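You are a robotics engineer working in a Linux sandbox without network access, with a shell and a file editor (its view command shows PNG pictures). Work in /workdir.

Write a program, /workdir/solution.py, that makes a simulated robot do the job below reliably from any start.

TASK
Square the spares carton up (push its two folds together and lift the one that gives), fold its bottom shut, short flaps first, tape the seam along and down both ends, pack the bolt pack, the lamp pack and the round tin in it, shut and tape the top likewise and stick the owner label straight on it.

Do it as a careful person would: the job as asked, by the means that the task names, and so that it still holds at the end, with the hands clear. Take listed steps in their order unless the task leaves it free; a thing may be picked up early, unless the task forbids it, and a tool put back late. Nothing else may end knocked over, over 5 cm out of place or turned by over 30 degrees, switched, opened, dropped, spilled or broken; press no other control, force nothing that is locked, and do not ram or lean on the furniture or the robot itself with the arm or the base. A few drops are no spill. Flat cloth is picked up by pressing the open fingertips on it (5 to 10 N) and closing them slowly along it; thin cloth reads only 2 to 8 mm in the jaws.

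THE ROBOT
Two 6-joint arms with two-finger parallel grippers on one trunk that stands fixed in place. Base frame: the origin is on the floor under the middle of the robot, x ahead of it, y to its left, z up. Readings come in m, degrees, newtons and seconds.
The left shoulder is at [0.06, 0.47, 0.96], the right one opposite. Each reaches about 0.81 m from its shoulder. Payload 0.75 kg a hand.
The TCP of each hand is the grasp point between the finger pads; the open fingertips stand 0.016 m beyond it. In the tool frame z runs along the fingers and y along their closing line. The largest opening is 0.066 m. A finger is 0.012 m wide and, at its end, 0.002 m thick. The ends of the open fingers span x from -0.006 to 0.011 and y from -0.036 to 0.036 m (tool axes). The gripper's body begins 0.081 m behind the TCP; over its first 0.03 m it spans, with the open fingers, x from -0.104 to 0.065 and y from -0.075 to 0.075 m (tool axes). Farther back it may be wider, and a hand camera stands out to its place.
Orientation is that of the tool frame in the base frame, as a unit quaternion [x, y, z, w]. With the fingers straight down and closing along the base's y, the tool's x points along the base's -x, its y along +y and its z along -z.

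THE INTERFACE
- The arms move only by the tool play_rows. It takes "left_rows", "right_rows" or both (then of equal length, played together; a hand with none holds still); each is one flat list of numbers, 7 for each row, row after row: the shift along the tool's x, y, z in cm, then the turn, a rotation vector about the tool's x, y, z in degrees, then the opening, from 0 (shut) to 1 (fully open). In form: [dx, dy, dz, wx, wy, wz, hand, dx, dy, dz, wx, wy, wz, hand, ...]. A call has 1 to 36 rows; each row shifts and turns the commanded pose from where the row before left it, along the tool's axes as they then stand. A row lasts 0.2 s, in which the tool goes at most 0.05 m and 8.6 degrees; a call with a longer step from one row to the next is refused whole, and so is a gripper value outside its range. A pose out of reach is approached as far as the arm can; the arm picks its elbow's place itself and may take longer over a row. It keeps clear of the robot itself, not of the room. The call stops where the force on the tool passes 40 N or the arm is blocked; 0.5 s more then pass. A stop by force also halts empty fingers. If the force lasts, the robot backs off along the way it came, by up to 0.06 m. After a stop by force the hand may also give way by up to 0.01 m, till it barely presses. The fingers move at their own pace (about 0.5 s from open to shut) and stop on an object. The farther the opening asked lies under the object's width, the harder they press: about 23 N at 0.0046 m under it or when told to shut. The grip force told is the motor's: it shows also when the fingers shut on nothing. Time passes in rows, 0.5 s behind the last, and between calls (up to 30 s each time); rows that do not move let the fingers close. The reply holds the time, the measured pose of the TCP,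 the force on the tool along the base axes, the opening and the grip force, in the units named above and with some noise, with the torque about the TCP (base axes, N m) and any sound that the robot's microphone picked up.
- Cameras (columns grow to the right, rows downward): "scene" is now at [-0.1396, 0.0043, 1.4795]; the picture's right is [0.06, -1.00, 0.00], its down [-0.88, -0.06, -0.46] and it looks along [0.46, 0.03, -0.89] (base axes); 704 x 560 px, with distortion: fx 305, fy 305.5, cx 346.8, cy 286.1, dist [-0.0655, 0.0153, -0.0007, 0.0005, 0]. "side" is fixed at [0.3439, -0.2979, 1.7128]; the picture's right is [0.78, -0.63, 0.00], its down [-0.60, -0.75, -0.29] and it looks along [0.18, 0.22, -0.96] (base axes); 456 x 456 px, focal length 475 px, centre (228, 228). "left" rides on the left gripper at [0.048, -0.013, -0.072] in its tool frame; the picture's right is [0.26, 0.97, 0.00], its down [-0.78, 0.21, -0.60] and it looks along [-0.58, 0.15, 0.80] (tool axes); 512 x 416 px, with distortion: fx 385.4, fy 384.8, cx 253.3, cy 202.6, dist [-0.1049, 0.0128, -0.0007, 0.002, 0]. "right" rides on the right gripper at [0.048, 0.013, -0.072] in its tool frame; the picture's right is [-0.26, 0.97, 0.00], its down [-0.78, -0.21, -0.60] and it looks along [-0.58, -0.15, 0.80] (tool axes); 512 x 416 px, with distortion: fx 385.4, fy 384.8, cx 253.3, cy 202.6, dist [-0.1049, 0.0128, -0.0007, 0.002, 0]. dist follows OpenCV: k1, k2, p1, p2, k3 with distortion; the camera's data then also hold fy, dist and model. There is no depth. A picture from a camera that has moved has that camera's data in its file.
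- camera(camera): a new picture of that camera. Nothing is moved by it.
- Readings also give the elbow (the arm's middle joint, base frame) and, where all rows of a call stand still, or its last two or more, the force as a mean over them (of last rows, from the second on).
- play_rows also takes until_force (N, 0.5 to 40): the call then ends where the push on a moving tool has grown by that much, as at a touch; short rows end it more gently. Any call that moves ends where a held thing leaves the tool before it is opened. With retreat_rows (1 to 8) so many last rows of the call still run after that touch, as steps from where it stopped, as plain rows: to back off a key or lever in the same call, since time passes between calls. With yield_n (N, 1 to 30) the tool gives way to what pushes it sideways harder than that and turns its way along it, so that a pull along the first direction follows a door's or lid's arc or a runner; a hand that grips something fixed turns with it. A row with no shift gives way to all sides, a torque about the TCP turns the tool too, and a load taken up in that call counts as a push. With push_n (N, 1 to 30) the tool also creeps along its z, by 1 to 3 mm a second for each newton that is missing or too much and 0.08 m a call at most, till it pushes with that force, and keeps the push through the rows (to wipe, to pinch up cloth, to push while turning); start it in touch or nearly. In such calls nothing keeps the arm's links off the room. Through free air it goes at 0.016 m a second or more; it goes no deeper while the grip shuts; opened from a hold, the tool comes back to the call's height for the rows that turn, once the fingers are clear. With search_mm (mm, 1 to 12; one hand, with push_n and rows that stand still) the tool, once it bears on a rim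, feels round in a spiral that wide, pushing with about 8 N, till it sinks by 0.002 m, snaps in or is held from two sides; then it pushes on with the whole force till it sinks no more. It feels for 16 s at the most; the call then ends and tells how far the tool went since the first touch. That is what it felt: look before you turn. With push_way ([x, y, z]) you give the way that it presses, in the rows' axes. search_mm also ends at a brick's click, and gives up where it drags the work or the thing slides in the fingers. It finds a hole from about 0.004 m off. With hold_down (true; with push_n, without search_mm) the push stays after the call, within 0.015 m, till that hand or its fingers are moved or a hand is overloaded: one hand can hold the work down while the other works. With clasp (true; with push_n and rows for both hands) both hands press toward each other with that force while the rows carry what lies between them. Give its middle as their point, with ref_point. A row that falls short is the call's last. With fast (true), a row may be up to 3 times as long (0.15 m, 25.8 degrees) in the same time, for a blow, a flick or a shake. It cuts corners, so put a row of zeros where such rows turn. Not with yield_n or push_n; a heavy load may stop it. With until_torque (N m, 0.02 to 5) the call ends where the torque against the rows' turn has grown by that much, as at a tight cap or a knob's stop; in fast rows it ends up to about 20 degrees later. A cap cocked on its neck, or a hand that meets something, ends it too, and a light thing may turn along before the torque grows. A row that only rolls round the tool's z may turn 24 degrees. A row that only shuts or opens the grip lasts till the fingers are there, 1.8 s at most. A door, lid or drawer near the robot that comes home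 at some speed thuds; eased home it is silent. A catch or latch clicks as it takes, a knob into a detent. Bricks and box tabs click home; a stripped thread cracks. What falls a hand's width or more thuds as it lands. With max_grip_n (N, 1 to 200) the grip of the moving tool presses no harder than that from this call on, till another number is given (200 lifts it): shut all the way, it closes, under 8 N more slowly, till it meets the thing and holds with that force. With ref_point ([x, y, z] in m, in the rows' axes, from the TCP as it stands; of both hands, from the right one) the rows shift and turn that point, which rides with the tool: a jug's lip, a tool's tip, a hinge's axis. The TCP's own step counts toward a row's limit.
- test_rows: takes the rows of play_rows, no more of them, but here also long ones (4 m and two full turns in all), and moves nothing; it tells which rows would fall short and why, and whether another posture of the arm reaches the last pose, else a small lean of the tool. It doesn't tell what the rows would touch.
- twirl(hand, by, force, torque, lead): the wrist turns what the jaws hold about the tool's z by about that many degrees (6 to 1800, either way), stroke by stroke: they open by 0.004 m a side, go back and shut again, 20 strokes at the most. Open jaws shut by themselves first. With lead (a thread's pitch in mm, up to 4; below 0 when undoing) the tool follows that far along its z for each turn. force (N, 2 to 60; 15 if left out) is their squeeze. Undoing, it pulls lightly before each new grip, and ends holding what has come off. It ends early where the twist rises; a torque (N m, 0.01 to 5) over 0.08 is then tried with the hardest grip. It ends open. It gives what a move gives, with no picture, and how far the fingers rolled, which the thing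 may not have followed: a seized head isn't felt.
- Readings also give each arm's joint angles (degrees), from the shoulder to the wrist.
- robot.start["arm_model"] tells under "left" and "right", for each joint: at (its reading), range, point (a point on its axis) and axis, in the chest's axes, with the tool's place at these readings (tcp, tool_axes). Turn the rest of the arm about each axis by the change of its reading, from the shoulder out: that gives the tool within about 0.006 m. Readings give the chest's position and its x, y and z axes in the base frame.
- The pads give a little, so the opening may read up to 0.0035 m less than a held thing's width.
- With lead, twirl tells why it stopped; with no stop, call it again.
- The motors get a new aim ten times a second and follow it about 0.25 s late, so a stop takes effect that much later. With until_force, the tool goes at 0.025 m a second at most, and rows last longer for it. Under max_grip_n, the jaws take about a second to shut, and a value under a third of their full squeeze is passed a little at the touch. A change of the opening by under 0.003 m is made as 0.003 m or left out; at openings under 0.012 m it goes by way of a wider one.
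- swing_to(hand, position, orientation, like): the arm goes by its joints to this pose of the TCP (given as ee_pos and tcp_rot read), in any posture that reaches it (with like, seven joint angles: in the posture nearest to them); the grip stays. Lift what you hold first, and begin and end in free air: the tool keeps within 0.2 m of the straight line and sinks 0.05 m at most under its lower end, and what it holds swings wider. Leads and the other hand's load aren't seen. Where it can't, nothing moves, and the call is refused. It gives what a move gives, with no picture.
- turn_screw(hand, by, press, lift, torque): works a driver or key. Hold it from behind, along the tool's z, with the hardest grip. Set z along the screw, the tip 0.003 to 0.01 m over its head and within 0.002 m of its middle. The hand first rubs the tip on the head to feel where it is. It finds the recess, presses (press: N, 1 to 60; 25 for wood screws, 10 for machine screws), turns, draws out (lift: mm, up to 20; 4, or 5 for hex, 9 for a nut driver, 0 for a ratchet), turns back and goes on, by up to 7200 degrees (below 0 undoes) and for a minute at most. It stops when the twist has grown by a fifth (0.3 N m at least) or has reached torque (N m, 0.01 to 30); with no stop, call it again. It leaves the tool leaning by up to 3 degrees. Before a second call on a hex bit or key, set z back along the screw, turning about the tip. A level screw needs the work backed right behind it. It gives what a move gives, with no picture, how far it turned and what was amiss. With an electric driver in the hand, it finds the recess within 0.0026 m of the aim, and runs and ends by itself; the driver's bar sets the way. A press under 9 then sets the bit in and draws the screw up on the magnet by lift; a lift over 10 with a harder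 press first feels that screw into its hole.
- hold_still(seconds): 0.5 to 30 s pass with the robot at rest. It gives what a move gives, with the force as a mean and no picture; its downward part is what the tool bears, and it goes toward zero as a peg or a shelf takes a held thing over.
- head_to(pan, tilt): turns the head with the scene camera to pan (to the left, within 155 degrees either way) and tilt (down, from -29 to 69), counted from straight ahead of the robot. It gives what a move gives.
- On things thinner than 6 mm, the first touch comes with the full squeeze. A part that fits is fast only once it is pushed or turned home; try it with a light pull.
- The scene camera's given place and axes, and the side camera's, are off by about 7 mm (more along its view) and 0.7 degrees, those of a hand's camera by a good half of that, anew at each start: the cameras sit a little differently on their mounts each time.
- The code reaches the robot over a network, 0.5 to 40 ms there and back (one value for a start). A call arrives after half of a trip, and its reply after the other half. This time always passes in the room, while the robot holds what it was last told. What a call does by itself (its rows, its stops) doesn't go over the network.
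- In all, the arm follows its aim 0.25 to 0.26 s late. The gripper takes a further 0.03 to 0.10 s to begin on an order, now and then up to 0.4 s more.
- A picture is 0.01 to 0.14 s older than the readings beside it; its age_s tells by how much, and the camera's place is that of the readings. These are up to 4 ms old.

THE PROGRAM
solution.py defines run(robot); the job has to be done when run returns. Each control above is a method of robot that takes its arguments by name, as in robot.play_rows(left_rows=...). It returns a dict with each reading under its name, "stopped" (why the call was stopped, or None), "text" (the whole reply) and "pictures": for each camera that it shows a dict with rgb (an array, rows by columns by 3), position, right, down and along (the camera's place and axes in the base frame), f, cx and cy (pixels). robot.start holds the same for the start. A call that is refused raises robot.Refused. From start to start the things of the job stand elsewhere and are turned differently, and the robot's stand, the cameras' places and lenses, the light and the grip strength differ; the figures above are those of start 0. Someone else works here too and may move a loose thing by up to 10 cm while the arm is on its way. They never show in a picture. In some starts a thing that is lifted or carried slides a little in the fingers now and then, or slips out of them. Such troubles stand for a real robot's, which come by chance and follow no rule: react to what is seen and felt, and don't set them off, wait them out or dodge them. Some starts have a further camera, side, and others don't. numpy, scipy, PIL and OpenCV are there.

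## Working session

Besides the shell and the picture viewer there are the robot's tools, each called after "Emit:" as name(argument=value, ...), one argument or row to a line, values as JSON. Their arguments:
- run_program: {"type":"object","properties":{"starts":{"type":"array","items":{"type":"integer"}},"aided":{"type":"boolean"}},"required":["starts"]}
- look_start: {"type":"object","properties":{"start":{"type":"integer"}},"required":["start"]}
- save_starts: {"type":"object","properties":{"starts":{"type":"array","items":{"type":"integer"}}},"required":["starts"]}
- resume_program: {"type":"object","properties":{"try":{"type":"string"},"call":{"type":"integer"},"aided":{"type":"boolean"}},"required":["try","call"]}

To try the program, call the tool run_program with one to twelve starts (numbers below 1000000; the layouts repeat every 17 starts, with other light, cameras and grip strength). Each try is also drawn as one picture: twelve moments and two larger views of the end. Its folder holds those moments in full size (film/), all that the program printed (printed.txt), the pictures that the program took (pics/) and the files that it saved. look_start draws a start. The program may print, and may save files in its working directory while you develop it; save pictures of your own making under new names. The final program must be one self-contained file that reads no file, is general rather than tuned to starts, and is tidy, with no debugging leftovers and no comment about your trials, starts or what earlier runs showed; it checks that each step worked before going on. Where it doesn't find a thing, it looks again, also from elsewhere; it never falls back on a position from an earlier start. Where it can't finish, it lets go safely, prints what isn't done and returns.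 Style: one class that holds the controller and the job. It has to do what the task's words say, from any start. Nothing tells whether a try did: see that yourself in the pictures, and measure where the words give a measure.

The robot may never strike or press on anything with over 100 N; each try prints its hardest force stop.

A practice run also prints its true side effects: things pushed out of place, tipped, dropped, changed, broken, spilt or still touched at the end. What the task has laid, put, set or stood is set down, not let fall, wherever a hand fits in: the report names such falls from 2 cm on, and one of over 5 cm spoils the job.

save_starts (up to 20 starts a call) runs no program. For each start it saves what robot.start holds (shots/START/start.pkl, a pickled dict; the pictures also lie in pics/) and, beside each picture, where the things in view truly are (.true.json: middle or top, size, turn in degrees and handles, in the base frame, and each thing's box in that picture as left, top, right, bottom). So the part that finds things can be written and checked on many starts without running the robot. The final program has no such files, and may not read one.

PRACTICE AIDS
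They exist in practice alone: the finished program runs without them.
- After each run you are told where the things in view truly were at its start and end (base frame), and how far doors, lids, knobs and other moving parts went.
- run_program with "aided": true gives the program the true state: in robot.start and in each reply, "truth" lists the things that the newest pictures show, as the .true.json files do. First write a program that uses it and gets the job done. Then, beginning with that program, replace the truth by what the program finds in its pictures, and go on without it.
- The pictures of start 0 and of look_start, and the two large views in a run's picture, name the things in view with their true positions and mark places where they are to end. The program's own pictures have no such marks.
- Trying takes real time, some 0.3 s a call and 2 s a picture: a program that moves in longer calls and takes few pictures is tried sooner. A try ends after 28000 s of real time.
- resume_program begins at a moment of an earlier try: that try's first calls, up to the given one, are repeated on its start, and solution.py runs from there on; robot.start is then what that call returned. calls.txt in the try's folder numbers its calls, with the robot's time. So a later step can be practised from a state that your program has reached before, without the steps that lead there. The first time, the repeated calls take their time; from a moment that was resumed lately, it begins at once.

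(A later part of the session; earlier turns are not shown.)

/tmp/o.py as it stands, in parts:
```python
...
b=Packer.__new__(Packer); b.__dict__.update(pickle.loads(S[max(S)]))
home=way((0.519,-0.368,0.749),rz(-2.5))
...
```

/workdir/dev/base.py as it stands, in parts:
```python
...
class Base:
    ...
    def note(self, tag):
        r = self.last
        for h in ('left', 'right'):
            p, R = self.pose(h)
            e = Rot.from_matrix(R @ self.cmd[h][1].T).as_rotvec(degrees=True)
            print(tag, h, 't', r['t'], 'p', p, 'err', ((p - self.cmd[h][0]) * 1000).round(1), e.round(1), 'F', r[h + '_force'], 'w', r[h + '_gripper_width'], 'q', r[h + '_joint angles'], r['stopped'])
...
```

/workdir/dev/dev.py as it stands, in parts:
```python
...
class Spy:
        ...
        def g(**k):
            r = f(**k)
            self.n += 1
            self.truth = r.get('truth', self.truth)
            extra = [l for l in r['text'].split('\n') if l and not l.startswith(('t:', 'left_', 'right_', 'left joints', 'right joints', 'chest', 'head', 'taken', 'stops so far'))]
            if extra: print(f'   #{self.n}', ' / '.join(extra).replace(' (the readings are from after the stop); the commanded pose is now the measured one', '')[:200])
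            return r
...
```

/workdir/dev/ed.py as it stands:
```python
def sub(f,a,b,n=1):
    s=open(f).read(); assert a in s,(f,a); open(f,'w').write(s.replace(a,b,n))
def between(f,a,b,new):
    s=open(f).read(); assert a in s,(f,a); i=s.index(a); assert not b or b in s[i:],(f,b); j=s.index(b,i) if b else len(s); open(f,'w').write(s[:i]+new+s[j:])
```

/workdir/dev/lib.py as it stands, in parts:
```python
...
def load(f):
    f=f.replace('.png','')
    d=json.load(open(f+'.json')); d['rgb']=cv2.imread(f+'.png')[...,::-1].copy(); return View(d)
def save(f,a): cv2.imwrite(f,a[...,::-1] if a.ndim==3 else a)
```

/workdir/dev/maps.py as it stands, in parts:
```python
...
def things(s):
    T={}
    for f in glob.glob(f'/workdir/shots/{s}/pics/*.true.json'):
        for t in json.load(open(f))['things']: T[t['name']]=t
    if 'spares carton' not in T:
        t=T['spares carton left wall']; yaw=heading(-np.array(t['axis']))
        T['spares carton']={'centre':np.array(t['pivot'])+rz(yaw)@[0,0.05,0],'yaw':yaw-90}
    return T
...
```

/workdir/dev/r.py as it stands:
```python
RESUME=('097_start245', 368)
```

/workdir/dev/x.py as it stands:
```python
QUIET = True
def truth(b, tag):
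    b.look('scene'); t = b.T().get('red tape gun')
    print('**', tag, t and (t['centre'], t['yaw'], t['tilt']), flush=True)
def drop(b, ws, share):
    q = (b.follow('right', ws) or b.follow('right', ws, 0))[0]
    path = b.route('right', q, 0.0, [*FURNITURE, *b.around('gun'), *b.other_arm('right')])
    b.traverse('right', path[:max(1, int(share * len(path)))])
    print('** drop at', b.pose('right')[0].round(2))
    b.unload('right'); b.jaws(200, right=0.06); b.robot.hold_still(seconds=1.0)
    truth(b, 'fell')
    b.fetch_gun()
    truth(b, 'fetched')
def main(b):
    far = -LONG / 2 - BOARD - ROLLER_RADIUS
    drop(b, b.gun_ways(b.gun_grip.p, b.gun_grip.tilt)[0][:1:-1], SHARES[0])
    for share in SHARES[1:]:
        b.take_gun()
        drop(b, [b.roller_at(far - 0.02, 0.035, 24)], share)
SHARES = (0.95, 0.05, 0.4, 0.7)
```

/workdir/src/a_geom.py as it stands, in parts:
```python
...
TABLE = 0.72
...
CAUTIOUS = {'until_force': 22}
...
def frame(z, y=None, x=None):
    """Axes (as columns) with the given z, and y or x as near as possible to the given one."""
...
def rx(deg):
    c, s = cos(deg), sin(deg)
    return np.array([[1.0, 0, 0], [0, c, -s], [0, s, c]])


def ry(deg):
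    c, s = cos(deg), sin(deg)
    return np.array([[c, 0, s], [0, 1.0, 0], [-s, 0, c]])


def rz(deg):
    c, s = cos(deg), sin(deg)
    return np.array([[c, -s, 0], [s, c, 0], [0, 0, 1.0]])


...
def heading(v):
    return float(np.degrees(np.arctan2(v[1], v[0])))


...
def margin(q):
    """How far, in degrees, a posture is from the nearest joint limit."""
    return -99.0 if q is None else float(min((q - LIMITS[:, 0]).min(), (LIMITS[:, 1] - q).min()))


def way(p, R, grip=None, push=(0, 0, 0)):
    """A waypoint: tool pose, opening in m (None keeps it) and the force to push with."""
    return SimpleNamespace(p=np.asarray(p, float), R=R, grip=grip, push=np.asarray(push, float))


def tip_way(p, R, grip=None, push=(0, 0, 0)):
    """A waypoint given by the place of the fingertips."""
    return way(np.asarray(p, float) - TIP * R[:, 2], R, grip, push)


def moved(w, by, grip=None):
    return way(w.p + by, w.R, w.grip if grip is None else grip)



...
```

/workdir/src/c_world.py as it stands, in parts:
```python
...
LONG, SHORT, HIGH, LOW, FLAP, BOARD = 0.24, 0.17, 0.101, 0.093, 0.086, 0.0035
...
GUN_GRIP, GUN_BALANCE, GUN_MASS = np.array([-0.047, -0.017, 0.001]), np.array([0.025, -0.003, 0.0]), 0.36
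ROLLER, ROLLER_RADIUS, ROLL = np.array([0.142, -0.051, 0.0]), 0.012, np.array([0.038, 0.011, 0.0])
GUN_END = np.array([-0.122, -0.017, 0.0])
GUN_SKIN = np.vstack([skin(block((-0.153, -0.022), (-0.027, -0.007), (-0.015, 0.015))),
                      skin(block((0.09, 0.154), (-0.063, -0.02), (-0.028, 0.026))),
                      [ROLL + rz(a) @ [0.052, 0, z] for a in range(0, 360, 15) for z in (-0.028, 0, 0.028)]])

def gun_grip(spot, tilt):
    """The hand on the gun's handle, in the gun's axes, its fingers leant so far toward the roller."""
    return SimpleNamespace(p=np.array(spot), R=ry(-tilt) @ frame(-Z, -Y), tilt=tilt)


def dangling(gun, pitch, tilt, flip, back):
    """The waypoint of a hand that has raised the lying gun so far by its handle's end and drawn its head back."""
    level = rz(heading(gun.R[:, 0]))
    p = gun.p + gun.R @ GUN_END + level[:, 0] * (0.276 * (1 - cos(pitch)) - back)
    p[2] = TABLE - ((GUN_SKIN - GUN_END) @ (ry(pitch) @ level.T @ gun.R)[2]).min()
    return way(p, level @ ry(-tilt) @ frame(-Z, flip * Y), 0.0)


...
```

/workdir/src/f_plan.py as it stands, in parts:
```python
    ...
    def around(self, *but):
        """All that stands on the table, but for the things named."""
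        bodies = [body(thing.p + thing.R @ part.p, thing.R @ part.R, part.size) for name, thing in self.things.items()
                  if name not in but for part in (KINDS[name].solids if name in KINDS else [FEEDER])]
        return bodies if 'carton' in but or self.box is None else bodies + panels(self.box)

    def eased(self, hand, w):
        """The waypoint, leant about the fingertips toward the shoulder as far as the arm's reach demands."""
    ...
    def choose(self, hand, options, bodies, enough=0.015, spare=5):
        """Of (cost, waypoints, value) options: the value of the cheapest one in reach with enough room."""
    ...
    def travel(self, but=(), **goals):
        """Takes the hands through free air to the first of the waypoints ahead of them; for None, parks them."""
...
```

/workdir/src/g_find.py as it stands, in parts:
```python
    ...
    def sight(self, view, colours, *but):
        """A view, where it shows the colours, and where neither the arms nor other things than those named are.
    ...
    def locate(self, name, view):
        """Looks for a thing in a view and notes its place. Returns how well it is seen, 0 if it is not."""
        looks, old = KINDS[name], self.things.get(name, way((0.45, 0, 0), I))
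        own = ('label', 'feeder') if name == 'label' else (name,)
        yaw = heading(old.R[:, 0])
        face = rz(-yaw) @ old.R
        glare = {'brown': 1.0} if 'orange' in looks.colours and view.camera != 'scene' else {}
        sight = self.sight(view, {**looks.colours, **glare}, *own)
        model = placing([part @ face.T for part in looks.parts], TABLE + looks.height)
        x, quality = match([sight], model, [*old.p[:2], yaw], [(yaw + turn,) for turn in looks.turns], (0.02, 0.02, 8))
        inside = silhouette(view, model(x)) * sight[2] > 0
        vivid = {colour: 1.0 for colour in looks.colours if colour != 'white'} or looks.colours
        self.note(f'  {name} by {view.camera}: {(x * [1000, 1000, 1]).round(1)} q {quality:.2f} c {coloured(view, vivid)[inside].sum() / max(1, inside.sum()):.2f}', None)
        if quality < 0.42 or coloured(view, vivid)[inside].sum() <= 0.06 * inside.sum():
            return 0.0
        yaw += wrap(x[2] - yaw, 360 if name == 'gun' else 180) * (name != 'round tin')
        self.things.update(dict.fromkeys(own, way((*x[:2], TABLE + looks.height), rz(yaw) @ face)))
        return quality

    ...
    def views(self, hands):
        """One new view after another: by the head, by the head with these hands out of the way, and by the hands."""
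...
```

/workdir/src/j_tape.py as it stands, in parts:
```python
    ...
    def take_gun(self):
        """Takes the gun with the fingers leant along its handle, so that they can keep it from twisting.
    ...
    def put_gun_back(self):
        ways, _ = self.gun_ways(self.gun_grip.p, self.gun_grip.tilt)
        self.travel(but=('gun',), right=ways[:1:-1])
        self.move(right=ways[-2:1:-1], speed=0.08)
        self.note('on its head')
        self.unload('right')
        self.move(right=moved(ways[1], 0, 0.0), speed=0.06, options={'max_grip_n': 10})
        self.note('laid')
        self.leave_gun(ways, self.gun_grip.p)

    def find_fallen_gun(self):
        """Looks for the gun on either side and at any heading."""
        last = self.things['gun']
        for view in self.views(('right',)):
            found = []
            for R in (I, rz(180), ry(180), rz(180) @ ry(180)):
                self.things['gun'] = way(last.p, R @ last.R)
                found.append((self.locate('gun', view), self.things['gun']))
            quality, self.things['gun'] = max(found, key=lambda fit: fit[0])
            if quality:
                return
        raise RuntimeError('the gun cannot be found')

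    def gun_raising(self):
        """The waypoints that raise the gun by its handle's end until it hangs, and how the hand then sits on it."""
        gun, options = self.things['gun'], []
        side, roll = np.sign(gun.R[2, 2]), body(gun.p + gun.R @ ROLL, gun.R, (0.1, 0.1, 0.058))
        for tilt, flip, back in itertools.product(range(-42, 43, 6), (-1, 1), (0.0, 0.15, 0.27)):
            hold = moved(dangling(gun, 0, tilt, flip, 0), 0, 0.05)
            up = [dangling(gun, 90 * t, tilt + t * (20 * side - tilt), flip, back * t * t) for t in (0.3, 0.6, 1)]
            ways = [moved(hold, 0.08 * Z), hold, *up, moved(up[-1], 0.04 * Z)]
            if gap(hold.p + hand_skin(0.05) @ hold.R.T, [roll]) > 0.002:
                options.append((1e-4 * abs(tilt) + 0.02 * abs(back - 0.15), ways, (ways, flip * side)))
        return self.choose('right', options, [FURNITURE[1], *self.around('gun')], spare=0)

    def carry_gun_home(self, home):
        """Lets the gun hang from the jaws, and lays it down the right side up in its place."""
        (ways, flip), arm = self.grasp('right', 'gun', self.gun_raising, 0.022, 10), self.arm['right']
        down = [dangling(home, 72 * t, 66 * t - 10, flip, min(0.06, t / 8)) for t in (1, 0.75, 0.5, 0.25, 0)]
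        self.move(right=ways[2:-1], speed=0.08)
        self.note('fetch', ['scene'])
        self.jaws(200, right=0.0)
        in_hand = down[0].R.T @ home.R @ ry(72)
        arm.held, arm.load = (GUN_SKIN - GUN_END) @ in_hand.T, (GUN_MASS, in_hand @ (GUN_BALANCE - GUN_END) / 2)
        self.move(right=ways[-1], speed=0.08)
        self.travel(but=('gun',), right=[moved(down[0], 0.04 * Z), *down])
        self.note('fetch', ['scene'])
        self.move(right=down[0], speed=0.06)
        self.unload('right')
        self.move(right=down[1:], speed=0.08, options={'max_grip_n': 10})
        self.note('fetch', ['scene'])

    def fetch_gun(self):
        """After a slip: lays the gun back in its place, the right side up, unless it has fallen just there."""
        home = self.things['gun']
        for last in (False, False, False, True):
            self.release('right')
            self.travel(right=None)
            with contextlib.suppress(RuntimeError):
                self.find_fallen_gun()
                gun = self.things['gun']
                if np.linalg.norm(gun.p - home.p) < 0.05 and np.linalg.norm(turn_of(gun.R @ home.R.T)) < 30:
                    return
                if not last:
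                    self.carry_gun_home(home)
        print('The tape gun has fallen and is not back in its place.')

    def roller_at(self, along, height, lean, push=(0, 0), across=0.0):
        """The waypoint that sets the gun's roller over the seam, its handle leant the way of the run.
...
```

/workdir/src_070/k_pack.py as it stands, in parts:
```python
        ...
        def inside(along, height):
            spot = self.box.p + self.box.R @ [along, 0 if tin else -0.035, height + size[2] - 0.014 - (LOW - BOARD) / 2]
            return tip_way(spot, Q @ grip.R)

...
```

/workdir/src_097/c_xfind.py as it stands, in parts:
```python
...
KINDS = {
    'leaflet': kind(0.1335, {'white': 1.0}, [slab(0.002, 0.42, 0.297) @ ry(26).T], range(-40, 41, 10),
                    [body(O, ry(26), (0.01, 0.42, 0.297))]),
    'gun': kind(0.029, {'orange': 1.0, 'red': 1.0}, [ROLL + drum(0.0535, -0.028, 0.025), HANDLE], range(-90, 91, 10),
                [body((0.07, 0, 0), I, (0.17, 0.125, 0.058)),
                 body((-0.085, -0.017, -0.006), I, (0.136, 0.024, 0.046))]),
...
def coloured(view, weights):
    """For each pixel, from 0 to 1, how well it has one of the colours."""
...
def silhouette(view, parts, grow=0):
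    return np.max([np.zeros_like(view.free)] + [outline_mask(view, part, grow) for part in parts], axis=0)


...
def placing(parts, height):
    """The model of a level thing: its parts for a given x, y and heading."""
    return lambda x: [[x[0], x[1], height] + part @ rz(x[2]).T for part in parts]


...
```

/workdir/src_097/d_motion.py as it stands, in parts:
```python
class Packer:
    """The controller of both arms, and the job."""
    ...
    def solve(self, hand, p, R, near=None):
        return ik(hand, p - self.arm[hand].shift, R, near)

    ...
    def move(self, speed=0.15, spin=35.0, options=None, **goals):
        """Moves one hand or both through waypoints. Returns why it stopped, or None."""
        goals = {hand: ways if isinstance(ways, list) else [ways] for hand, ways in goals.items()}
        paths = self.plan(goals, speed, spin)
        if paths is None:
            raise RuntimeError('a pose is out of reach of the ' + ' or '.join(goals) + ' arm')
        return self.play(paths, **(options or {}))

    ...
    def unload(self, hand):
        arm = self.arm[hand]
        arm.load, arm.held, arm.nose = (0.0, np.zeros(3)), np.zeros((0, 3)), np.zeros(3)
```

View /workdir/v/a.png

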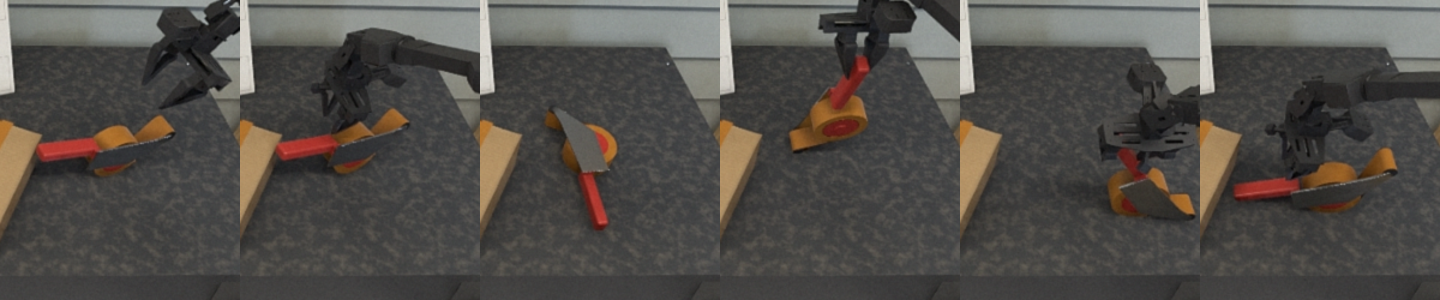

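```bash
cd /workdir && cat > dev/lean.py <<'E'
import pickle,glob,sys
src=''.join(open(f).read() for f in sorted(glob.glob('/workdir/src/[a-y]*.py'))); exec(src)
for v in pickle.load(open(glob.glob(f'/workdir/runs/{sys.argv[1]}*/views.pkl')[0],'rb')):
    t=v.truth.get('red tape gun')
    if t and t['centre'][2]>0.8 and v.camera=='scene':
        p,R=v.tools['right']; d=np.array(t['centre'])-t['handles'][0]; e=np.array(t['centre'])-p
        print(v.n,p.round(3),'lean x,y',np.degrees(np.arctan2(d[:2],-d[2])).round(), 'len',np.linalg.norm(e).round(3), 'z',R[:,2].round(2),'y',R[:,1].round(2))
E
python3 dev/lean.py 105; python3 dev/lean.py 106
```

```text
395 [ 0.623 -0.397  0.992] lean x,y [-30.   1.] len 0.146 z [ 0.32  0.09 -0.94] y [-0.27  0.96 -0.  ]
399 [ 0.483 -0.383  1.019] lean x,y [13. 10.] len 0.145 z [ 0.74 -0.03 -0.67] y [0.04 1.   0.  ]
392 [ 0.556 -0.402  0.992] lean x,y [-15.  -1.] len 0.123 z [ 0.24  0.24 -0.94] y [-0.69  0.72  0.01]
396 [ 0.527 -0.386  1.034] lean x,y [25.  9.] len 0.122 z [ 0.83 -0.04 -0.56] y [0.05 1.   0.  ]
468 [ 0.491 -0.325  0.993] lean x,y [14. -9.] len 0.125 z [-0.35 -0.01 -0.94] y [ 0.05 -1.   -0.01]
473 [ 0.503 -0.385  1.034] lean x,y [ 2. 11.] len 0.124 z [ 0.83 -0.03 -0.56] y [0.04 1.   0.01]
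477 [ 0.38  -0.374  0.899] lean x,y [ -3. -32.] len 0.111 z [ 0.35  0.01 -0.94] y [-0.02  1.   -0.  ]
```

```bash
cd /workdir && cat > /tmp/e.py <<'E'
exec(open('dev/ed.py').read())
f='src/g_find.py'
sub(f,'''        looks, old = KINDS[name], self.things.get(name, way((0.45, 0, 0), I))
''','''        looks = KINDS[name]
        old = self.things.get(name, way((0.45, 0, TABLE + looks.height), I))
''')
sub(f,'for part in looks.parts], TABLE + looks.height)','for part in looks.parts], old.p[2])')
sub(f,'way((*x[:2], TABLE + looks.height), rz(yaw) @ face)','way((*x[:2], old.p[2]), rz(yaw) @ face)')
f='src/c_world.py'
sub(f,'''

def gun_grip(''','''# How the gun can come to rest, with the height of its middle: on its plate, on its other side and on either edge.
GUN_RESTS = ((I, 0.029), (rx(180), 0.029), (rx(-90) @ rz(-20), 0.05), (rx(90) @ rz(7), 0.046))


def gun_grip(''')
f='src/j_tape.py'
between(f,'''    def find_fallen_gun(self):''','''    def gun_raising(self):''','''    def find_fallen_gun(self):
        """Looks for the gun on any side and at any heading."""
        last = self.things['gun']
        for view in self.views(('right',)):
            found = [(0.0, last)]
            for (R, height), turn in itertools.product(GUN_RESTS, (0, 180)):
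                self.things['gun'] = way((*last.p[:2], TABLE + height), rz(heading(last.R[:, 0]) + turn) @ R)
                found.append((self.locate('gun', view), self.things['gun']))
            quality, self.things['gun'] = max(found, key=lambda fit: fit[0])
            if quality:
                return
        raise RuntimeError('the gun cannot be found')

    def topple_gun(self):
        """Tips the gun, which stands on its edge, over onto its plate."""
        gun, options = self.things['gun'], []
        for turn in range(0, 360, 30):
            w = self.eased('right', tip_way(gun.p + gun.R @ (ROLL + 0.06 * Z) + 0.03 * Z, rz(turn) @ frame(-Z, Y), 0.0))
            ways = [moved(w, 0.08 * Z), w]
            options.append((0, ways, [*ways, moved(w, -0.085 * gun.R[:, 2])]))
        ways = self.choose('right', options, self.around())
        self.travel(right=ways)
        self.move(right=ways, speed=0.08, options=CAUTIOUS)

''')
between(f,'''        in_hand = down''','''        self.unload('right')
        self.move(right=down[1:]''','''        over = [moved(dangling(home, 72, tilt, flip, 0.06), 0.04 * Z) for tilt in (8, 56)]
        in_hand = over[0].R.T @ home.R @ ry(90)
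        arm.held, arm.load = (GUN_SKIN - GUN_END) @ in_hand.T, (GUN_MASS, in_hand @ (GUN_BALANCE - GUN_END) / 2)
        self.move(right=ways[-1], speed=0.08)
        self.travel(but=('gun',), right=over + down)
        self.move(right=over[1])
        self.note('fetch', ['scene'])
        self.move(right=down[0], speed=0.06)
''')
sub(f,'''        """Lets the gun hang from the jaws, and lays it down the right side up in its place."""''','''        """Lets the gun hang from the jaws, leans its head forward and lays it down in its place, plate down."""''')
sub(f,'''                if not last:
                    self.carry_gun_home(home)
''','''                if not last and abs(gun.R[2, 2]) < 0.5:
                    self.topple_gun()
                elif not last:
                    self.carry_gun_home(home)
''')
sub(f,'for last in (False, False, False, True):','for last in [False] * 4 + [True]:')
E
python3 /tmp/e.py; grep -n "things\[.*\] = \|things.update\|things\['label'\]" src/*.py | cut -c1-170; cat > /tmp/o4.py <<'E'
exec(open('/tmp/o.py').read().split('def probe')[0])
V=[v for v in pickle.load(open('runs/106_start245/views.pkl','rb')) if v.camera=='scene' and v.truth.get('red tape gun') and v.truth['red tape gun']['centre'][2]<0.8]
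for v in V[::2]:
    t=v.truth['red tape gun']; out=[]
    for (R,h),turn in itertools.product(GUN_RESTS,(0,180)):
        b.things['gun']=way((0.52,-0.37,TABLE+h),rz(turn)@R); q=b.locate('gun',v); g=b.things['gun']
        out.append((round(float(q),2),round(g.R[2,2]),round(g.R[2,1]),(g.p*1000).round().astype(int).tolist(),round(heading(g.R[:,0]))))
    print(v.n,t['centre'],t['yaw'],t['tilt'],'|',*sorted(out)[::-1][:2],flush=True)
E
timeout 550 python3 /tmp/o4.py
```

```text
src/g_find.py:39:        self.things.update(dict.fromkeys(own, way((*x[:2], old.p[2]), rz(yaw) @ face)))
src/g_find.py:114:                    self.things[name] = seen
src/j_tape.py:33:        self.things['gun'] = way(ways[1].p - G @ spot, G)
src/j_tape.py:85:                self.things['gun'] = way((*last.p[:2], TABLE + height), rz(heading(last.R[:, 0]) + turn) @ R)
src/j_tape.py:87:            quality, self.things['gun'] = max(found, key=lambda fit: fit[0])
src/l_label.py:16:        label, options = self.things['label'], []
src/l_label.py:30:            label = self.things['label']
src/l_label.py:40:                    del self.things['label']
372 [0.554, -0.38, 0.747] -134.0 176 | (0.61, -1, 0, [558, -376, 749], -130) (0.49, 0, -1, [532, -367, 770], -154)
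399 [0.496, -0.37, 0.753] -3.0 6 | (0.96, 1, 0, [556, -403, 749], 91) (0.96, -1, 0, [569, -392, 749], 151)
404 [0.494, -0.37, 0.749] -2.0 0 | (0.93, 1, 0, [498, -370, 749], -3) (0.57, 1, 0, [570, -382, 749], 133)
419 [0.477, -0.311, 0.79] -73.0 90 | (0.44, 0, 1, [501, -181, 766], 105) (0.0, 1, 0, [520, -370, 749], 180)
430 [0.484, -0.308, 0.792] -69.0 95 | (0.58, 0, -1, [481, -185, 770], 116) (0.51, -1, 0, [516, -171, 749], 103)
438 [0.475, -0.342, 0.747] 4.0 176 | (0.65, -1, 0, [477, -338, 749], 3) (0.0, 1, 0, [520, -370, 749], 180)
481 [0.394, -0.321, 0.769] -96.0 90 | (0.79, 0, 1, [398, -159, 766], 103) (0.76, 0, -1, [399, -320, 770], -94)
503 [0.394, -0.321, 0.769] -96.0 90 | (0.71, -1, 0, [414, -145, 749], 96) (0.71, -1, 0, [414, -145, 749], 96)
514 [0.394, -0.321, 0.769] -96.0 90 | (0.78, 0, 1, [398, -159, 766], 103) (0.76, 0, -1, [399, -320, 770], -94)
```

```bash
cd /workdir && cat > /tmp/e.py <<'E'
exec(open('dev/ed.py').read())
f='src/g_find.py'
sub(f,'''        if quality < 0.42 or coloured(view, vivid)[inside].sum() <= 0.06 * inside.sum():''','''        covered = coloured(view, vivid)[inside].sum()
        if quality < 0.42 or covered <= 0.06 * inside.sum():''')
sub(f,'''@ face)))
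        return quality''','''@ face)))
        return quality * covered''')
E
python3 /tmp/e.py; timeout 550 python3 /tmp/o4.py;  ./mk dev/x.py dev/r.py
```

```text
372 [0.554, -0.38, 0.747] -134.0 176 | (844.41, -1, 0, [558, -376, 749], -130) (654.55, 0, -1, [532, -367, 770], -154)
399 [0.496, -0.37, 0.753] -3.0 6 | (829.44, 1, 0, [505, -372, 749], -6) (725.62, -1, 0, [569, -392, 749], 151)
404 [0.494, -0.37, 0.749] -2.0 0 | (1859.21, 1, 0, [498, -370, 749], -3) (985.68, 0, -1, [477, -360, 770], 13)
419 [0.477, -0.311, 0.79] -73.0 90 | (315.67, 0, 1, [501, -181, 766], 105) (0.0, 1, 0, [520, -370, 749], 180)
430 [0.484, -0.308, 0.792] -69.0 95 | (401.97, 0, -1, [481, -185, 770], 116) (327.48, -1, 0, [516, -171, 749], 103)
438 [0.475, -0.342, 0.747] 4.0 176 | (736.43, -1, 0, [477, -338, 749], 3) (0.0, 1, 0, [520, -370, 749], 180)
481 [0.394, -0.321, 0.769] -96.0 90 | (1167.12, 0, -1, [399, -320, 770], -94) (1160.62, 0, -1, [399, -320, 770], -94)
503 [0.394, -0.321, 0.769] -96.0 90 | (883.71, 0, -1, [400, -320, 770], -93) (649.75, 0, 1, [430, -324, 766], -82)
514 [0.394, -0.321, 0.769] -96.0 90 | (1171.77, 0, -1, [399, -320, 770], -94) (1163.72, 0, -1, [399, -320, 770], -94)
```

Emit:
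resume_program(
  try="097_start245",
  call=368,
  aided=true,
)

```text
start 245: the program ran to its end; ended at 746 s after 25 calls; force stops 0; side effects: none; picture: runs/107_start245/film.png
truly, at the start (base frame, m): spares carton middle [0.428, 0.036, 0.722], turned -93.0 degrees; bolt pack middle [0.289, 0.261, 0.737], turned 62.0 degrees; spares carton inside top [0.384, 0.038, 0.808], turned -93.0 degrees; lamp pack middle [0.297, -0.363, 0.74], turned -93.0 degrees; round tin middle [0.326, 0.375, 0.735], turned -103.0 degrees; owner label middle [0.445, 0.269, 0.795], turned -92.0 degrees; spares carton back bottom flap middle [0.326, -0.129, 0.732], turned to 0.0 degrees (shut 90.0, open 0.0); spares carton back wall middle [0.42, -0.134, 0.732], turned to 178.0 degrees (shut 90.0, open 0.0); spares carton front bottom flap middle [0.335, 0.04, 0.722], turned to 0.0 degrees (shut 90.0, open 0.0); label feeder middle [0.471, 0.269, 0.757], turned -92.0 degrees; spares carton left bottom flap middle [0.34, 0.075, 0.729], turned to 0.0 degrees (shut 90.0, open 0.0); spares carton left wall middle [0.43, 0.071, 0.729], turned to 2.0 degrees (shut 90.0, open 0.0); spares carton back top flap middle [0.514, -0.138, 0.732], turned to 0.0 degrees (shut 90.0, open 0.0); spares carton front top flap middle [0.522, 0.031, 0.722], turned to 0.0 degrees (shut 90.0, open 0.0); spares carton left top flap middle [0.52, 0.067, 0.729], turned to 0.0 degrees (shut 90.0, open 0.0); red tape gun middle [0.524, -0.362, 0.749], turned 4.0 degrees
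truly, at the end (base frame, m): spares carton middle [0.382, -0.131, 0.772], turned 154.0 degrees; owner label middle [0.445, 0.269, 0.795], turned -92.0 degrees; spares carton back top flap middle [0.433, -0.011, 0.823], turned to 90.3 degrees (shut 90.0, open 0.0); spares carton back wall middle [0.452, 0.028, 0.772], turned to 92.2 degrees (shut 90.0, open 0.0); spares carton right top flap middle [0.347, -0.016, 0.816], turned to 94.7 degrees (shut 90.0, open 0.0); spares carton front top flap middle [0.401, -0.092, 0.823], turned to 90.2 degrees (shut 90.0, open 0.0); spares carton left top flap middle [0.488, -0.087, 0.819], turned to 90.0 degrees (shut 90.0, open 0.0); spares carton right wall middle [0.307, 0.002, 0.772], turned to 87.8 degrees (shut 90.0, open 0.0); label feeder middle [0.471, 0.269, 0.757], turned -92.0 degrees; leaflet middle [0.77, 0.069, 0.853], turned -75.0 degrees
truly, parts that move: spares carton back bottom flap turns from 90 (shut) to 0 (open) degrees: 0 at the start, 0 to 0 on the way, 0 at the end; spares carton back wall turns from 90 (shut) to 0 (open) degrees: 178 at the start, 92.2 to 178 on the way, 92.2 at the end; spares carton front bottom flap turns from 90 (shut) to 0 (open) degrees: 0 at the start, 0 to 0 on the way, 0 at the end; spares carton left bottom flap turns from 90 (shut) to 0 (open) degrees: 0 at the start, 0 to 0 on the way, 0 at the end; spares carton left wall turns from 90 (shut) to 0 (open) degrees: 2 at the start, 2 to 2 on the way, 2 at the end; spares carton back top flap turns from 90 (shut) to 0 (open) degrees: 0 at the start, 0 to 90.3 on the way, 90.3 at the end; spares carton front top flap turns from 90 (shut) to 0 (open) degrees: 0 at the start, 0 to 90.2 on the way, 90.2 at the end; spares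 carton left top flap turns from 90 (shut) to 0 (open) degrees: 0 at the start, 0 to 90 on the way, 90 at the end
```

```bash
cd /workdir && grep -v '^$' runs/107_start245/printed.txt | grep "^\*\*\|Error\|The tape\|gripped\|stopped\|reach" | sed 's/ L\[[^R]*R/ R/; s/ | C.*//' | cut -c1-130 | head -50; python3 dev/lean.py 107
```

```text
** drop at [ 0.47 -0.37  1.03]
** fell ([0.712, -0.337, 0.747], -113.0, 174)
The tape gun has fallen and is not back in its place.
** fetched None
    raise RuntimeError(f'the {hand} arm does not reach the work')
RuntimeError: the right arm does not reach the work
```

```bash
cd /workdir && sed -i 's/^SHARES = .*/SHARES = (1.0, 0.05, 0.3, 0.6, 0.05)/' dev/x.py && ./mk dev/x.py dev/r.py; ls runs | tail -2
```

```text
106_start245
107_start245
```

Emit:
resume_program(
  try="097_start245",
  call=368,
  aided=true,
)

```text
start 245: the program ran to its end; ended at 917 s after 114 calls; force stops 0; side effects: none; picture: runs/108_start245/film.png
truly, at the start (base frame, m): spares carton middle [0.428, 0.036, 0.722], turned -93.0 degrees; bolt pack middle [0.289, 0.261, 0.737], turned 62.0 degrees; spares carton inside top [0.384, 0.038, 0.808], turned -93.0 degrees; lamp pack middle [0.297, -0.363, 0.74], turned -93.0 degrees; round tin middle [0.326, 0.375, 0.735], turned -103.0 degrees; owner label middle [0.445, 0.269, 0.795], turned -92.0 degrees; spares carton back bottom flap middle [0.326, -0.129, 0.732], turned to 0.0 degrees (shut 90.0, open 0.0); spares carton back wall middle [0.42, -0.134, 0.732], turned to 178.0 degrees (shut 90.0, open 0.0); spares carton front bottom flap middle [0.335, 0.04, 0.722], turned to 0.0 degrees (shut 90.0, open 0.0); label feeder middle [0.471, 0.269, 0.757], turned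 -92.0 degrees; spares carton left bottom flap middle [0.34, 0.075, 0.729], turned to 0.0 degrees (shut 90.0, open 0.0); spares carton left wall middle [0.43, 0.071, 0.729], turned to 2.0 degrees (shut 90.0, open 0.0); spares carton back top flap middle [0.514, -0.138, 0.732], turned to 0.0 degrees (shut 90.0, open 0.0); spares carton front top flap middle [0.522, 0.031, 0.722], turned to 0.0 degrees (shut 90.0, open 0.0); spares carton left top flap middle [0.52, 0.067, 0.729], turned to 0.0 degrees (shut 90.0, open 0.0); red tape gun middle [0.524, -0.362, 0.749], turned 4.0 degrees
truly, at the end (base frame, m): spares carton middle [0.382, -0.129, 0.772], turned 155.0 degrees; owner label middle [0.445, 0.269, 0.795], turned -92.0 degrees; spares carton back top flap middle [0.433, -0.009, 0.823], turned to 90.3 degrees (shut 90.0, open 0.0); spares carton back wall middle [0.451, 0.03, 0.772], turned to 92.2 degrees (shut 90.0, open 0.0); spares carton right top flap middle [0.346, -0.014, 0.816], turned to 94.6 degrees (shut 90.0, open 0.0); spares carton front top flap middle [0.401, -0.09, 0.823], turned to 90.2 degrees (shut 90.0, open 0.0); spares carton left top flap middle [0.487, -0.085, 0.819], turned to 90.0 degrees (shut 90.0, open 0.0); spares carton right wall middle [0.307, 0.003, 0.772], turned to 87.8 degrees (shut 90.0, open 0.0); label feeder middle [0.471, 0.269, 0.757], turned -92.0 degrees; red tape gun middle [0.572, -0.215, 0.769], turned -114.0 degrees; leaflet middle [0.77, 0.069, 0.853], turned -75.0 degrees
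truly, parts that move: spares carton back bottom flap turns from 90 (shut) to 0 (open) degrees: 0 at the start, 0 to 0 on the way, 0 at the end; spares carton back wall turns from 90 (shut) to 0 (open) degrees: 178 at the start, 92.2 to 178 on the way, 92.2 at the end; spares carton front bottom flap turns from 90 (shut) to 0 (open) degrees: 0 at the start, 0 to 90 on the way, 90 at the end; spares carton left bottom flap turns from 90 (shut) to 0 (open) degrees: 0 at the start, 0 to 89.7 on the way, 89.7 at the end; spares carton left wall turns from 90 (shut) to 0 (open) degrees: 2 at the start, 2 to 87.8 on the way, 87.8 at the end; spares carton back top flap turns from 90 (shut) to 0 (open) degrees: 0 at the start, 0 to 90.3 on the way, 90.3 at the end; spares carton front top flap turns from 90 (shut) to 0 (open) degrees: 0 at the start, 0 to 90.2 on the way, 90.2 at the end; spares carton left top flap turns from 90 (shut) to 0 (open) degrees: 0 at the start, 0 to 90 on the way, 90 at the end
```

```bash
cd /workdir && grep -v '^$' runs/108_start245/printed.txt | grep "^\*\*\|Error\|The tape\|gripped\|stopped\|reach" | sed 's/ L\[[^R]*R/ R/; s/ | C.*//' | cut -c1-130 | head -50; python3 dev/lean.py 108
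```

```text
** drop at [ 0.46 -0.38  0.98]
** fell ([0.343, -0.311, 0.749], -96.0, 0)
#386 gripped R[342 -196 746]e[1 -4 -2]F[0 0 3]w22
** fetched ([0.507, -0.374, 0.749], -4.0, 0)
#409 gripped R[460 -386 749]e[-1 1 -1]F[0 0 3]w22
#412 regripped R[462 -386 872]e[1 2 1]F[1 0 -8]w22
** drop at [ 0.48 -0.36  0.97]
** fell ([0.538, -0.337, 0.747], -86.0, 176)
#431 gripped R[556 -223 745]e[1 -1 -3]F[-1 1 0]w23
** fetched ([0.486, -0.374, 0.749], -4.0, 0)
#453 gripped R[439 -387 749]e[-1 1 -1]F[-1 0 1]w22
#456 regripped R[439 -387 872]e[0 0 0]F[1 0 -8]w22
** drop at [ 0.49 -0.32  0.97]
** fell ([0.572, -0.215, 0.769], -114.0, 90)
The tape gun has fallen and is not back in its place.
** fetched ([0.572, -0.215, 0.769], -114.0, 90)
    raise RuntimeError(f'the {hand} arm does not reach the work')
RuntimeError: the right arm does not reach the work
388 [ 0.325 -0.317  0.994] lean x,y [  8. -14.] len 0.13 z [-0.05 -0.34 -0.94] y [-0.99  0.12  0.01]
393 [ 0.528 -0.385  1.032] lean x,y [21. 10.] len 0.127 z [ 0.82 -0.04 -0.57] y [-0.05 -1.   -0.  ]
433 [ 0.556 -0.351  0.992] lean x,y [ -9. -13.] len 0.126 z [-0.01  0.34 -0.94] y [-1.   -0.01  0.01]
438 [ 0.516 -0.392  1.031] lean x,y [28.  9.] len 0.125 z [ 0.82 -0.07 -0.57] y [0.08 1.   0.01]
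```

```bash
cd /workdir && grep -v '^$' runs/108_start245/printed.txt | grep -v roller | sed -n '/fell.*-114/,$p' | grep -v "q 0.[0-3]" | sed 's/ L\[[^R]*R/ R/; s/ | C.*//' | cut -c1-110 | head -9; cat > /tmp/o5.py <<'E'
exec(open('/tmp/o.py').read().split('def probe')[0])
gun=way((0.572,-0.215,0.77),rz(-114)@GUN_RESTS[2][0])
for turn in range(0, 360, 60):
    w = b.eased('right', tip_way(gun.p + gun.R @ (ROLL + 0.06 * Z) + 0.03 * Z, rz(turn) @ frame(-Z, Y), 0.0))
    print(w.p.round(3), [round(margin(b.solve('right',v.p,v.R))) for v in (moved(w,0.08*Z),w,moved(w, -0.085 * gun.R[:, 2]))])
E
python3 /tmp/o5.py
```

```text
** fell ([0.572, -0.215, 0.769], -114.0, 90)
  gun by scene: [ 526.1 -120.7   -2.2] q 0.46 c 0.83
  gun by scene: [ 588.7 -142.   108.1] q 0.42 c 0.71
  gun by scene: [ 588.  -141.   108.2] q 0.42 c 0.70
  gun by scene: [533.1 -87.9 -52.3] q 0.59 c 0.96
  gun by scene: [547.6 -73.1 -52.9] q 0.56 c 0.87
  gun by scene: [ 522.8 -106.2  -84.4] q 0.41 c 0.67
  gun by scene: [ 588.5 -142.   108.1] q 0.40 c 0.71
  gun by scene: [543.  -77.8 -72.5] q 0.47 c 0.82
[ 0.611 -0.275  0.819] [12, 11, 26]
[ 0.611 -0.275  0.819] [12, 11, 26]
[ 0.611 -0.275  0.819] [12, 11, 26]
[ 0.611 -0.275  0.819] [11, 11, 18]
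[ 0.611 -0.275  0.819] [12, 11, 26]
[ 0.611 -0.275  0.819] [12, 11, 26]
```

```bash
cd /workdir && cat > /tmp/o4.py <<'E'
exec(open('/tmp/o.py').read().split('def probe')[0])
from PIL import Image
V=[v for v in pickle.load(open('runs/108_start245/views.pkl','rb')) if v.camera=='scene' and v.truth.get('red tape gun') and v.truth['red tape gun']['yaw']==-114]
v=V[2]
b.things['gun']=way((0.572,-0.215,0.77),rz(-114)@GUN_RESTS[2][0])
Packer.note=lambda s,t,c=(): print(t)
print(b.locate('gun',v))
s=b.sight(v,KINDS['gun'].colours,'gun')
m=silhouette(v,[b.things['gun'].p+p@b.things['gun'].R.T for p in KINDS['gun'].parts])
W=Image.new('RGB',(1200,400))
for k,a in enumerate((v.rgb,np.dstack([s[1]*255,s[2]*120,m*255]).astype(np.uint8))): W.paste(Image.fromarray(a).crop((330,170,540,310)).resize((600,400)),(k*600,0))
W.save('v/a.png')
E
rm -f v/a.png; timeout 200 python3 /tmp/o4.py
```

```text
  gun by scene: [ 577.1 -213.7 -111.4] q 0.67 c 0.44
583.4106642503004
```

View /workdir/v/a.png

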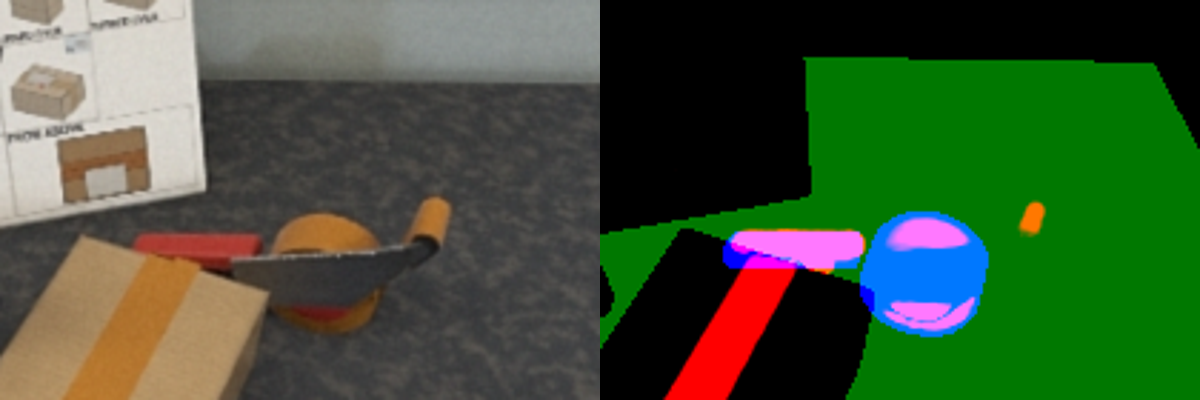

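```bash
cd /workdir && cat > /tmp/e.py <<'E'
exec(open('dev/ed.py').read())
f='src/g_find.py'
sub(f,'''        model = placing([part''','''        if face[2, 2] < 0.5:  # the gun's plate may lie across its roll
            sight = (view, cv2.morphologyEx(sight[1], cv2.MORPH_CLOSE, np.ones((25, 25))), sight[2])
        model = placing([part''')
E
python3 /tmp/e.py; cat > /tmp/o4.py <<'E'
exec(open('/tmp/o.py').read().split('def probe')[0])
seen=set()
for run in ('106','107','108','105'):
  for v in pickle.load(open(f'runs/{run}_start245/views.pkl','rb')):
    t=v.truth.get('red tape gun')
    if v.camera!='scene' or not t or t['centre'][2]>0.8 or v.tools['right'][0][2]<1.03 or v.tools['right'][0][1]>-0.44 or (key:=(round(t['yaw']/10),round(t['tilt']/20))) in seen: continue
    seen.add(key); out=[]
    for (R,h),turn in itertools.product(GUN_RESTS,(0,180)):
        b.things['gun']=way((0.52,-0.37,TABLE+h),rz(turn)@R); q=b.locate('gun',v); g=b.things['gun']
        out.append((round(float(q)),round(g.R[2,2]),round(g.R[2,1]),(g.p*1000).round().astype(int).tolist(),round(heading(g.R[:,0]))))
    print(run,v.n,t['centre'],t['yaw'],t['tilt'],'|',*sorted(out)[::-1][:2],flush=True)
E
timeout 550 python3 /tmp/o4.py
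```

```text
106 376 [0.554, -0.379, 0.747] -134.0 176 | (830, -1, 0, [557, -376, 749], -130) (645, 0, -1, [532, -366, 770], -154)
106 403 [0.494, -0.37, 0.749] -2.0 0 | (1846, 1, 0, [498, -370, 749], -3) (1064, 0, -1, [476, -360, 770], 13)
106 423 [0.477, -0.311, 0.79] -73.0 90 | (312, 1, 0, [497, -166, 749], 91) (0, 1, 0, [520, -370, 749], 180)
106 436 [0.475, -0.342, 0.747] 4.0 176 | (852, -1, 0, [475, -338, 749], 3) (0, 1, 0, [520, -370, 749], 180)
106 481 [0.394, -0.321, 0.769] -96.0 90 | (1061, 0, -1, [399, -321, 770], -93) (1057, 0, -1, [399, -321, 770], -93)
108 376 [0.343, -0.311, 0.749] -96.0 0 | (2178, 1, 0, [345, -309, 749], -96) (2163, 1, 0, [345, -309, 749], -96)
108 421 [0.54, -0.336, 0.747] -86.0 176 | (831, -1, 0, [540, -333, 749], -83) (831, -1, 0, [540, -333, 749], -83)
108 465 [0.572, -0.215, 0.769] -114.0 90 | (631, 0, -1, [577, -213, 770], -112) (606, 0, -1, [577, -213, 770], -111)
105 382 [0.614, -0.38, 0.747] -167.0 176 | (601, -1, 0, [620, -379, 749], -164) (504, 0, -1, [616, -362, 770], 178)
```

```bash
cd /workdir && grep -n "fell.*-114" -B3 runs/108_start245/printed.txt | grep -o "#[0-9]*" | tail -1; python3 - <<'E'
import pickle
S=pickle.load(open('/workdir/runs/108_start245/states.pkl','rb')); print([k for k in S if 455<k<468])
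E
sed -n '457,464p' runs/108_start245/calls.txt; cat >> dev/x.py <<'E'
def main(b):
    b.unload('right')
    b.fetch_gun()
    truth(b, 'fetched')
    far = -LONG / 2 - BOARD - ROLLER_RADIUS
    for share in (0.6, 0.15, 0.8):
        b.take_gun()
        drop(b, [b.roller_at(far - 0.02, 0.035, 24)], share)
E
```

```text
#457
[456, 457, 458, 459, 462, 463, 464, 466, 467]
457 859.4 s play_rows
458 860.6 s play_rows
459 861.5 s play_rows
460 863.0 s hold_still
461 863.0 s camera
462 864.1 s play_rows
463 865.2 s play_rows
464 868.5 s play_rows
```

```bash
cd /workdir && echo "RESUME=('108_start245', 459)" > dev/r.py; ./mk dev/x.py dev/r.py
```

```text
(no output)
```

Emit:
resume_program(
  try="108_start245",
  call=459,
  aided=true,
)

```text
start 245: the program ran to its end; ended at 1014 s after 68 calls; force stops 0; side effects: none; picture: runs/109_start245/film.png
truly, at the start (base frame, m): spares carton middle [0.428, 0.036, 0.722], turned -93.0 degrees; bolt pack middle [0.289, 0.261, 0.737], turned 62.0 degrees; spares carton inside top [0.384, 0.038, 0.808], turned -93.0 degrees; lamp pack middle [0.297, -0.363, 0.74], turned -93.0 degrees; round tin middle [0.326, 0.375, 0.735], turned -103.0 degrees; owner label middle [0.445, 0.269, 0.795], turned -92.0 degrees; spares carton back bottom flap middle [0.326, -0.129, 0.732], turned to 0.0 degrees (shut 90.0, open 0.0); spares carton back wall middle [0.42, -0.134, 0.732], turned to 178.0 degrees (shut 90.0, open 0.0); spares carton front bottom flap middle [0.335, 0.04, 0.722], turned to 0.0 degrees (shut 90.0, open 0.0); label feeder middle [0.471, 0.269, 0.757], turned -92.0 degrees; spares carton left bottom flap middle [0.34, 0.075, 0.729], turned to 0.0 degrees (shut 90.0, open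 0.0); spares carton left wall middle [0.43, 0.071, 0.729], turned to 2.0 degrees (shut 90.0, open 0.0); spares carton back top flap middle [0.514, -0.138, 0.732], turned to 0.0 degrees (shut 90.0, open 0.0); spares carton front top flap middle [0.522, 0.031, 0.722], turned to 0.0 degrees (shut 90.0, open 0.0); spares carton left top flap middle [0.52, 0.067, 0.729], turned to 0.0 degrees (shut 90.0, open 0.0); red tape gun middle [0.524, -0.362, 0.749], turned 4.0 degrees
truly, at the end (base frame, m): spares carton middle [0.382, -0.131, 0.772], turned 154.0 degrees; owner label middle [0.445, 0.269, 0.795], turned -92.0 degrees; spares carton back top flap middle [0.433, -0.011, 0.823], turned to 90.3 degrees (shut 90.0, open 0.0); spares carton back wall middle [0.452, 0.028, 0.772], turned to 92.2 degrees (shut 90.0, open 0.0); spares carton right top flap middle [0.347, -0.016, 0.816], turned to 94.7 degrees (shut 90.0, open 0.0); spares carton front top flap middle [0.401, -0.092, 0.823], turned to 90.2 degrees (shut 90.0, open 0.0); spares carton left top flap middle [0.488, -0.087, 0.819], turned to 90.0 degrees (shut 90.0, open 0.0); spares carton right wall middle [0.307, 0.002, 0.772], turned to 87.8 degrees (shut 90.0, open 0.0); label feeder middle [0.471, 0.269, 0.757], turned -92.0 degrees; leaflet middle [0.77, 0.069, 0.853], turned -75.0 degrees; red tape gun middle [0.664, -0.253, 0.747], turned -99.0 degrees
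truly, parts that move: spares carton back bottom flap turns from 90 (shut) to 0 (open) degrees: 0 at the start, 0 to 0 on the way, 0 at the end; spares carton back wall turns from 90 (shut) to 0 (open) degrees: 178 at the start, 92.2 to 178 on the way, 92.2 at the end; spares carton front bottom flap turns from 90 (shut) to 0 (open) degrees: 0 at the start, 0 to 90 on the way, 90 at the end; spares carton left bottom flap turns from 90 (shut) to 0 (open) degrees: 0 at the start, 0 to 0 on the way, 0 at the end; spares carton left wall turns from 90 (shut) to 0 (open) degrees: 2 at the start, 2 to 2 on the way, 2 at the end; spares carton back top flap turns from 90 (shut) to 0 (open) degrees: 0 at the start, 0 to 90.3 on the way, 90.3 at the end; spares carton front top flap turns from 90 (shut) to 0 (open) degrees: 0 at the start, 0 to 90.2 on the way, 90.2 at the end; spares carton left top flap turns from 90 (shut) to 0 (open) degrees: 0 at the start, 0 to 90 on the way, 90 at the end
```

```bash
cd /workdir && grep -v '^$' runs/109_start245/printed.txt | grep "^\*\*\|Error\|The tape\|gripped\|stopped\|reach" | sed 's/ L\[[^R]*R/ R/; s/ | C.*//' | cut -c1-130 | head -50; python3 dev/lean.py 109
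```

```text
#473 gripped R[337 -190 747]e[3 0 -1]F[-2 -1 3]w22
** fetched ([0.479, -0.375, 0.749], -4.0, 0)
#498 gripped R[433 -390 749]e[0 -1 -1]F[2 1 3]w22
#501 regripped R[431 -391 872]e[-3 -2 0]F[2 1 -7]w22
** drop at [ 0.51 -0.25  0.98]
** fell ([0.645, -0.255, 0.747], -101.0, 176)
The tape gun has fallen and is not back in its place.
** fetched ([0.664, -0.253, 0.747], -99.0, 175)
    raise RuntimeError(f'the {hand} arm does not reach the work')
RuntimeError: the right arm does not reach the work
475 [ 0.315 -0.313  0.992] lean x,y [  8. -20.] len 0.134 z [-0.05 -0.33 -0.94] y [-0.99  0.16 -0.  ]
480 [ 0.496 -0.392  1.032] lean x,y [25. 10.] len 0.132 z [ 0.83 -0.06 -0.55] y [-0.07 -1.   -0.01]
```

```bash
cd /workdir && grep -v '^$' runs/109_start245/printed.txt | grep -v "roller\|q 0.[0-4]" | sed 's/ L\[[^R]*R/ R/; s/ | C.*//' | cut -c1-100 | head -12; cat > /tmp/o5.py <<'E'
exec(open('/tmp/o.py').read().split('def probe')[0])
for xy,yaw in (((0.645,-0.255),-101),((0.712,-0.337),-113)):
  gun=way((*xy,0.749),rz(yaw)@rx(180))
  for s in (GUN_END, GUN_GRIP):
    w = b.eased('right', way(gun.p + gun.R @ s, frame(-Z, gun.R[:,1])))
    print(w.p.round(3), np.degrees(np.arccos(-w.R[2,2])).round(), round(margin(b.solve('right',w.p,w.R))))
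E
python3 /tmp/o5.py
```

```text
  gun by scene: [ 333.1 -308.1  -98.2] q 0.82 c 0.88
  gun by scene: [ 333.1 -308.1  261.8] q 0.82 c 0.88
  gun by scene: [ 337.5 -305.9  -75.6] q 0.50 c 0.79
  gun by scene: [ 317.9 -301.9 -101.8] q 0.53 c 0.85
  gun by scene: [ 317.7 -302.9  257.6] q 0.57 c 0.86
chose right room 0.0150 cost 0.0000
  gun by right: [ 331.5 -313.6  -98.9] q 1.00 c 0.97
#473 gripped R[337 -190 747]e[3 0 -1]F[-2 -1 3]w22
#475 fetch R[315 -313 992]e[1 2 -4]F[6 5 -3]w22
#480 fetch R[496 -392 1032]e[0 0 1]F[8 1 -3]w22
#483 fetch R[363 -382 747]e[-2 0 -1]F[-8 -2 6]w22
  gun by scene: [ 482.6 -375.5   -4.8] q 0.93 c 0.88
[ 0.677 -0.142  0.747] 32.0 -2
[ 0.666 -0.214  0.747] 20.0 2
[ 0.763 -0.235  0.743] 52.0 -6
[ 0.738 -0.302  0.746] 32.0 -2
```

```bash
cd /workdir && cat >> dev/x.py <<'E'
def main(b):
    b.things['gun'] = way((0.5, -0.37, 0.749), I)
    truth(b, 'now')
    b.fetch_gun()
    truth(b, 'fetched')
E
echo "RESUME=('106_start245', 481)" > dev/r.py; ./mk dev/x.py dev/r.py
```

```text
(no output)
```

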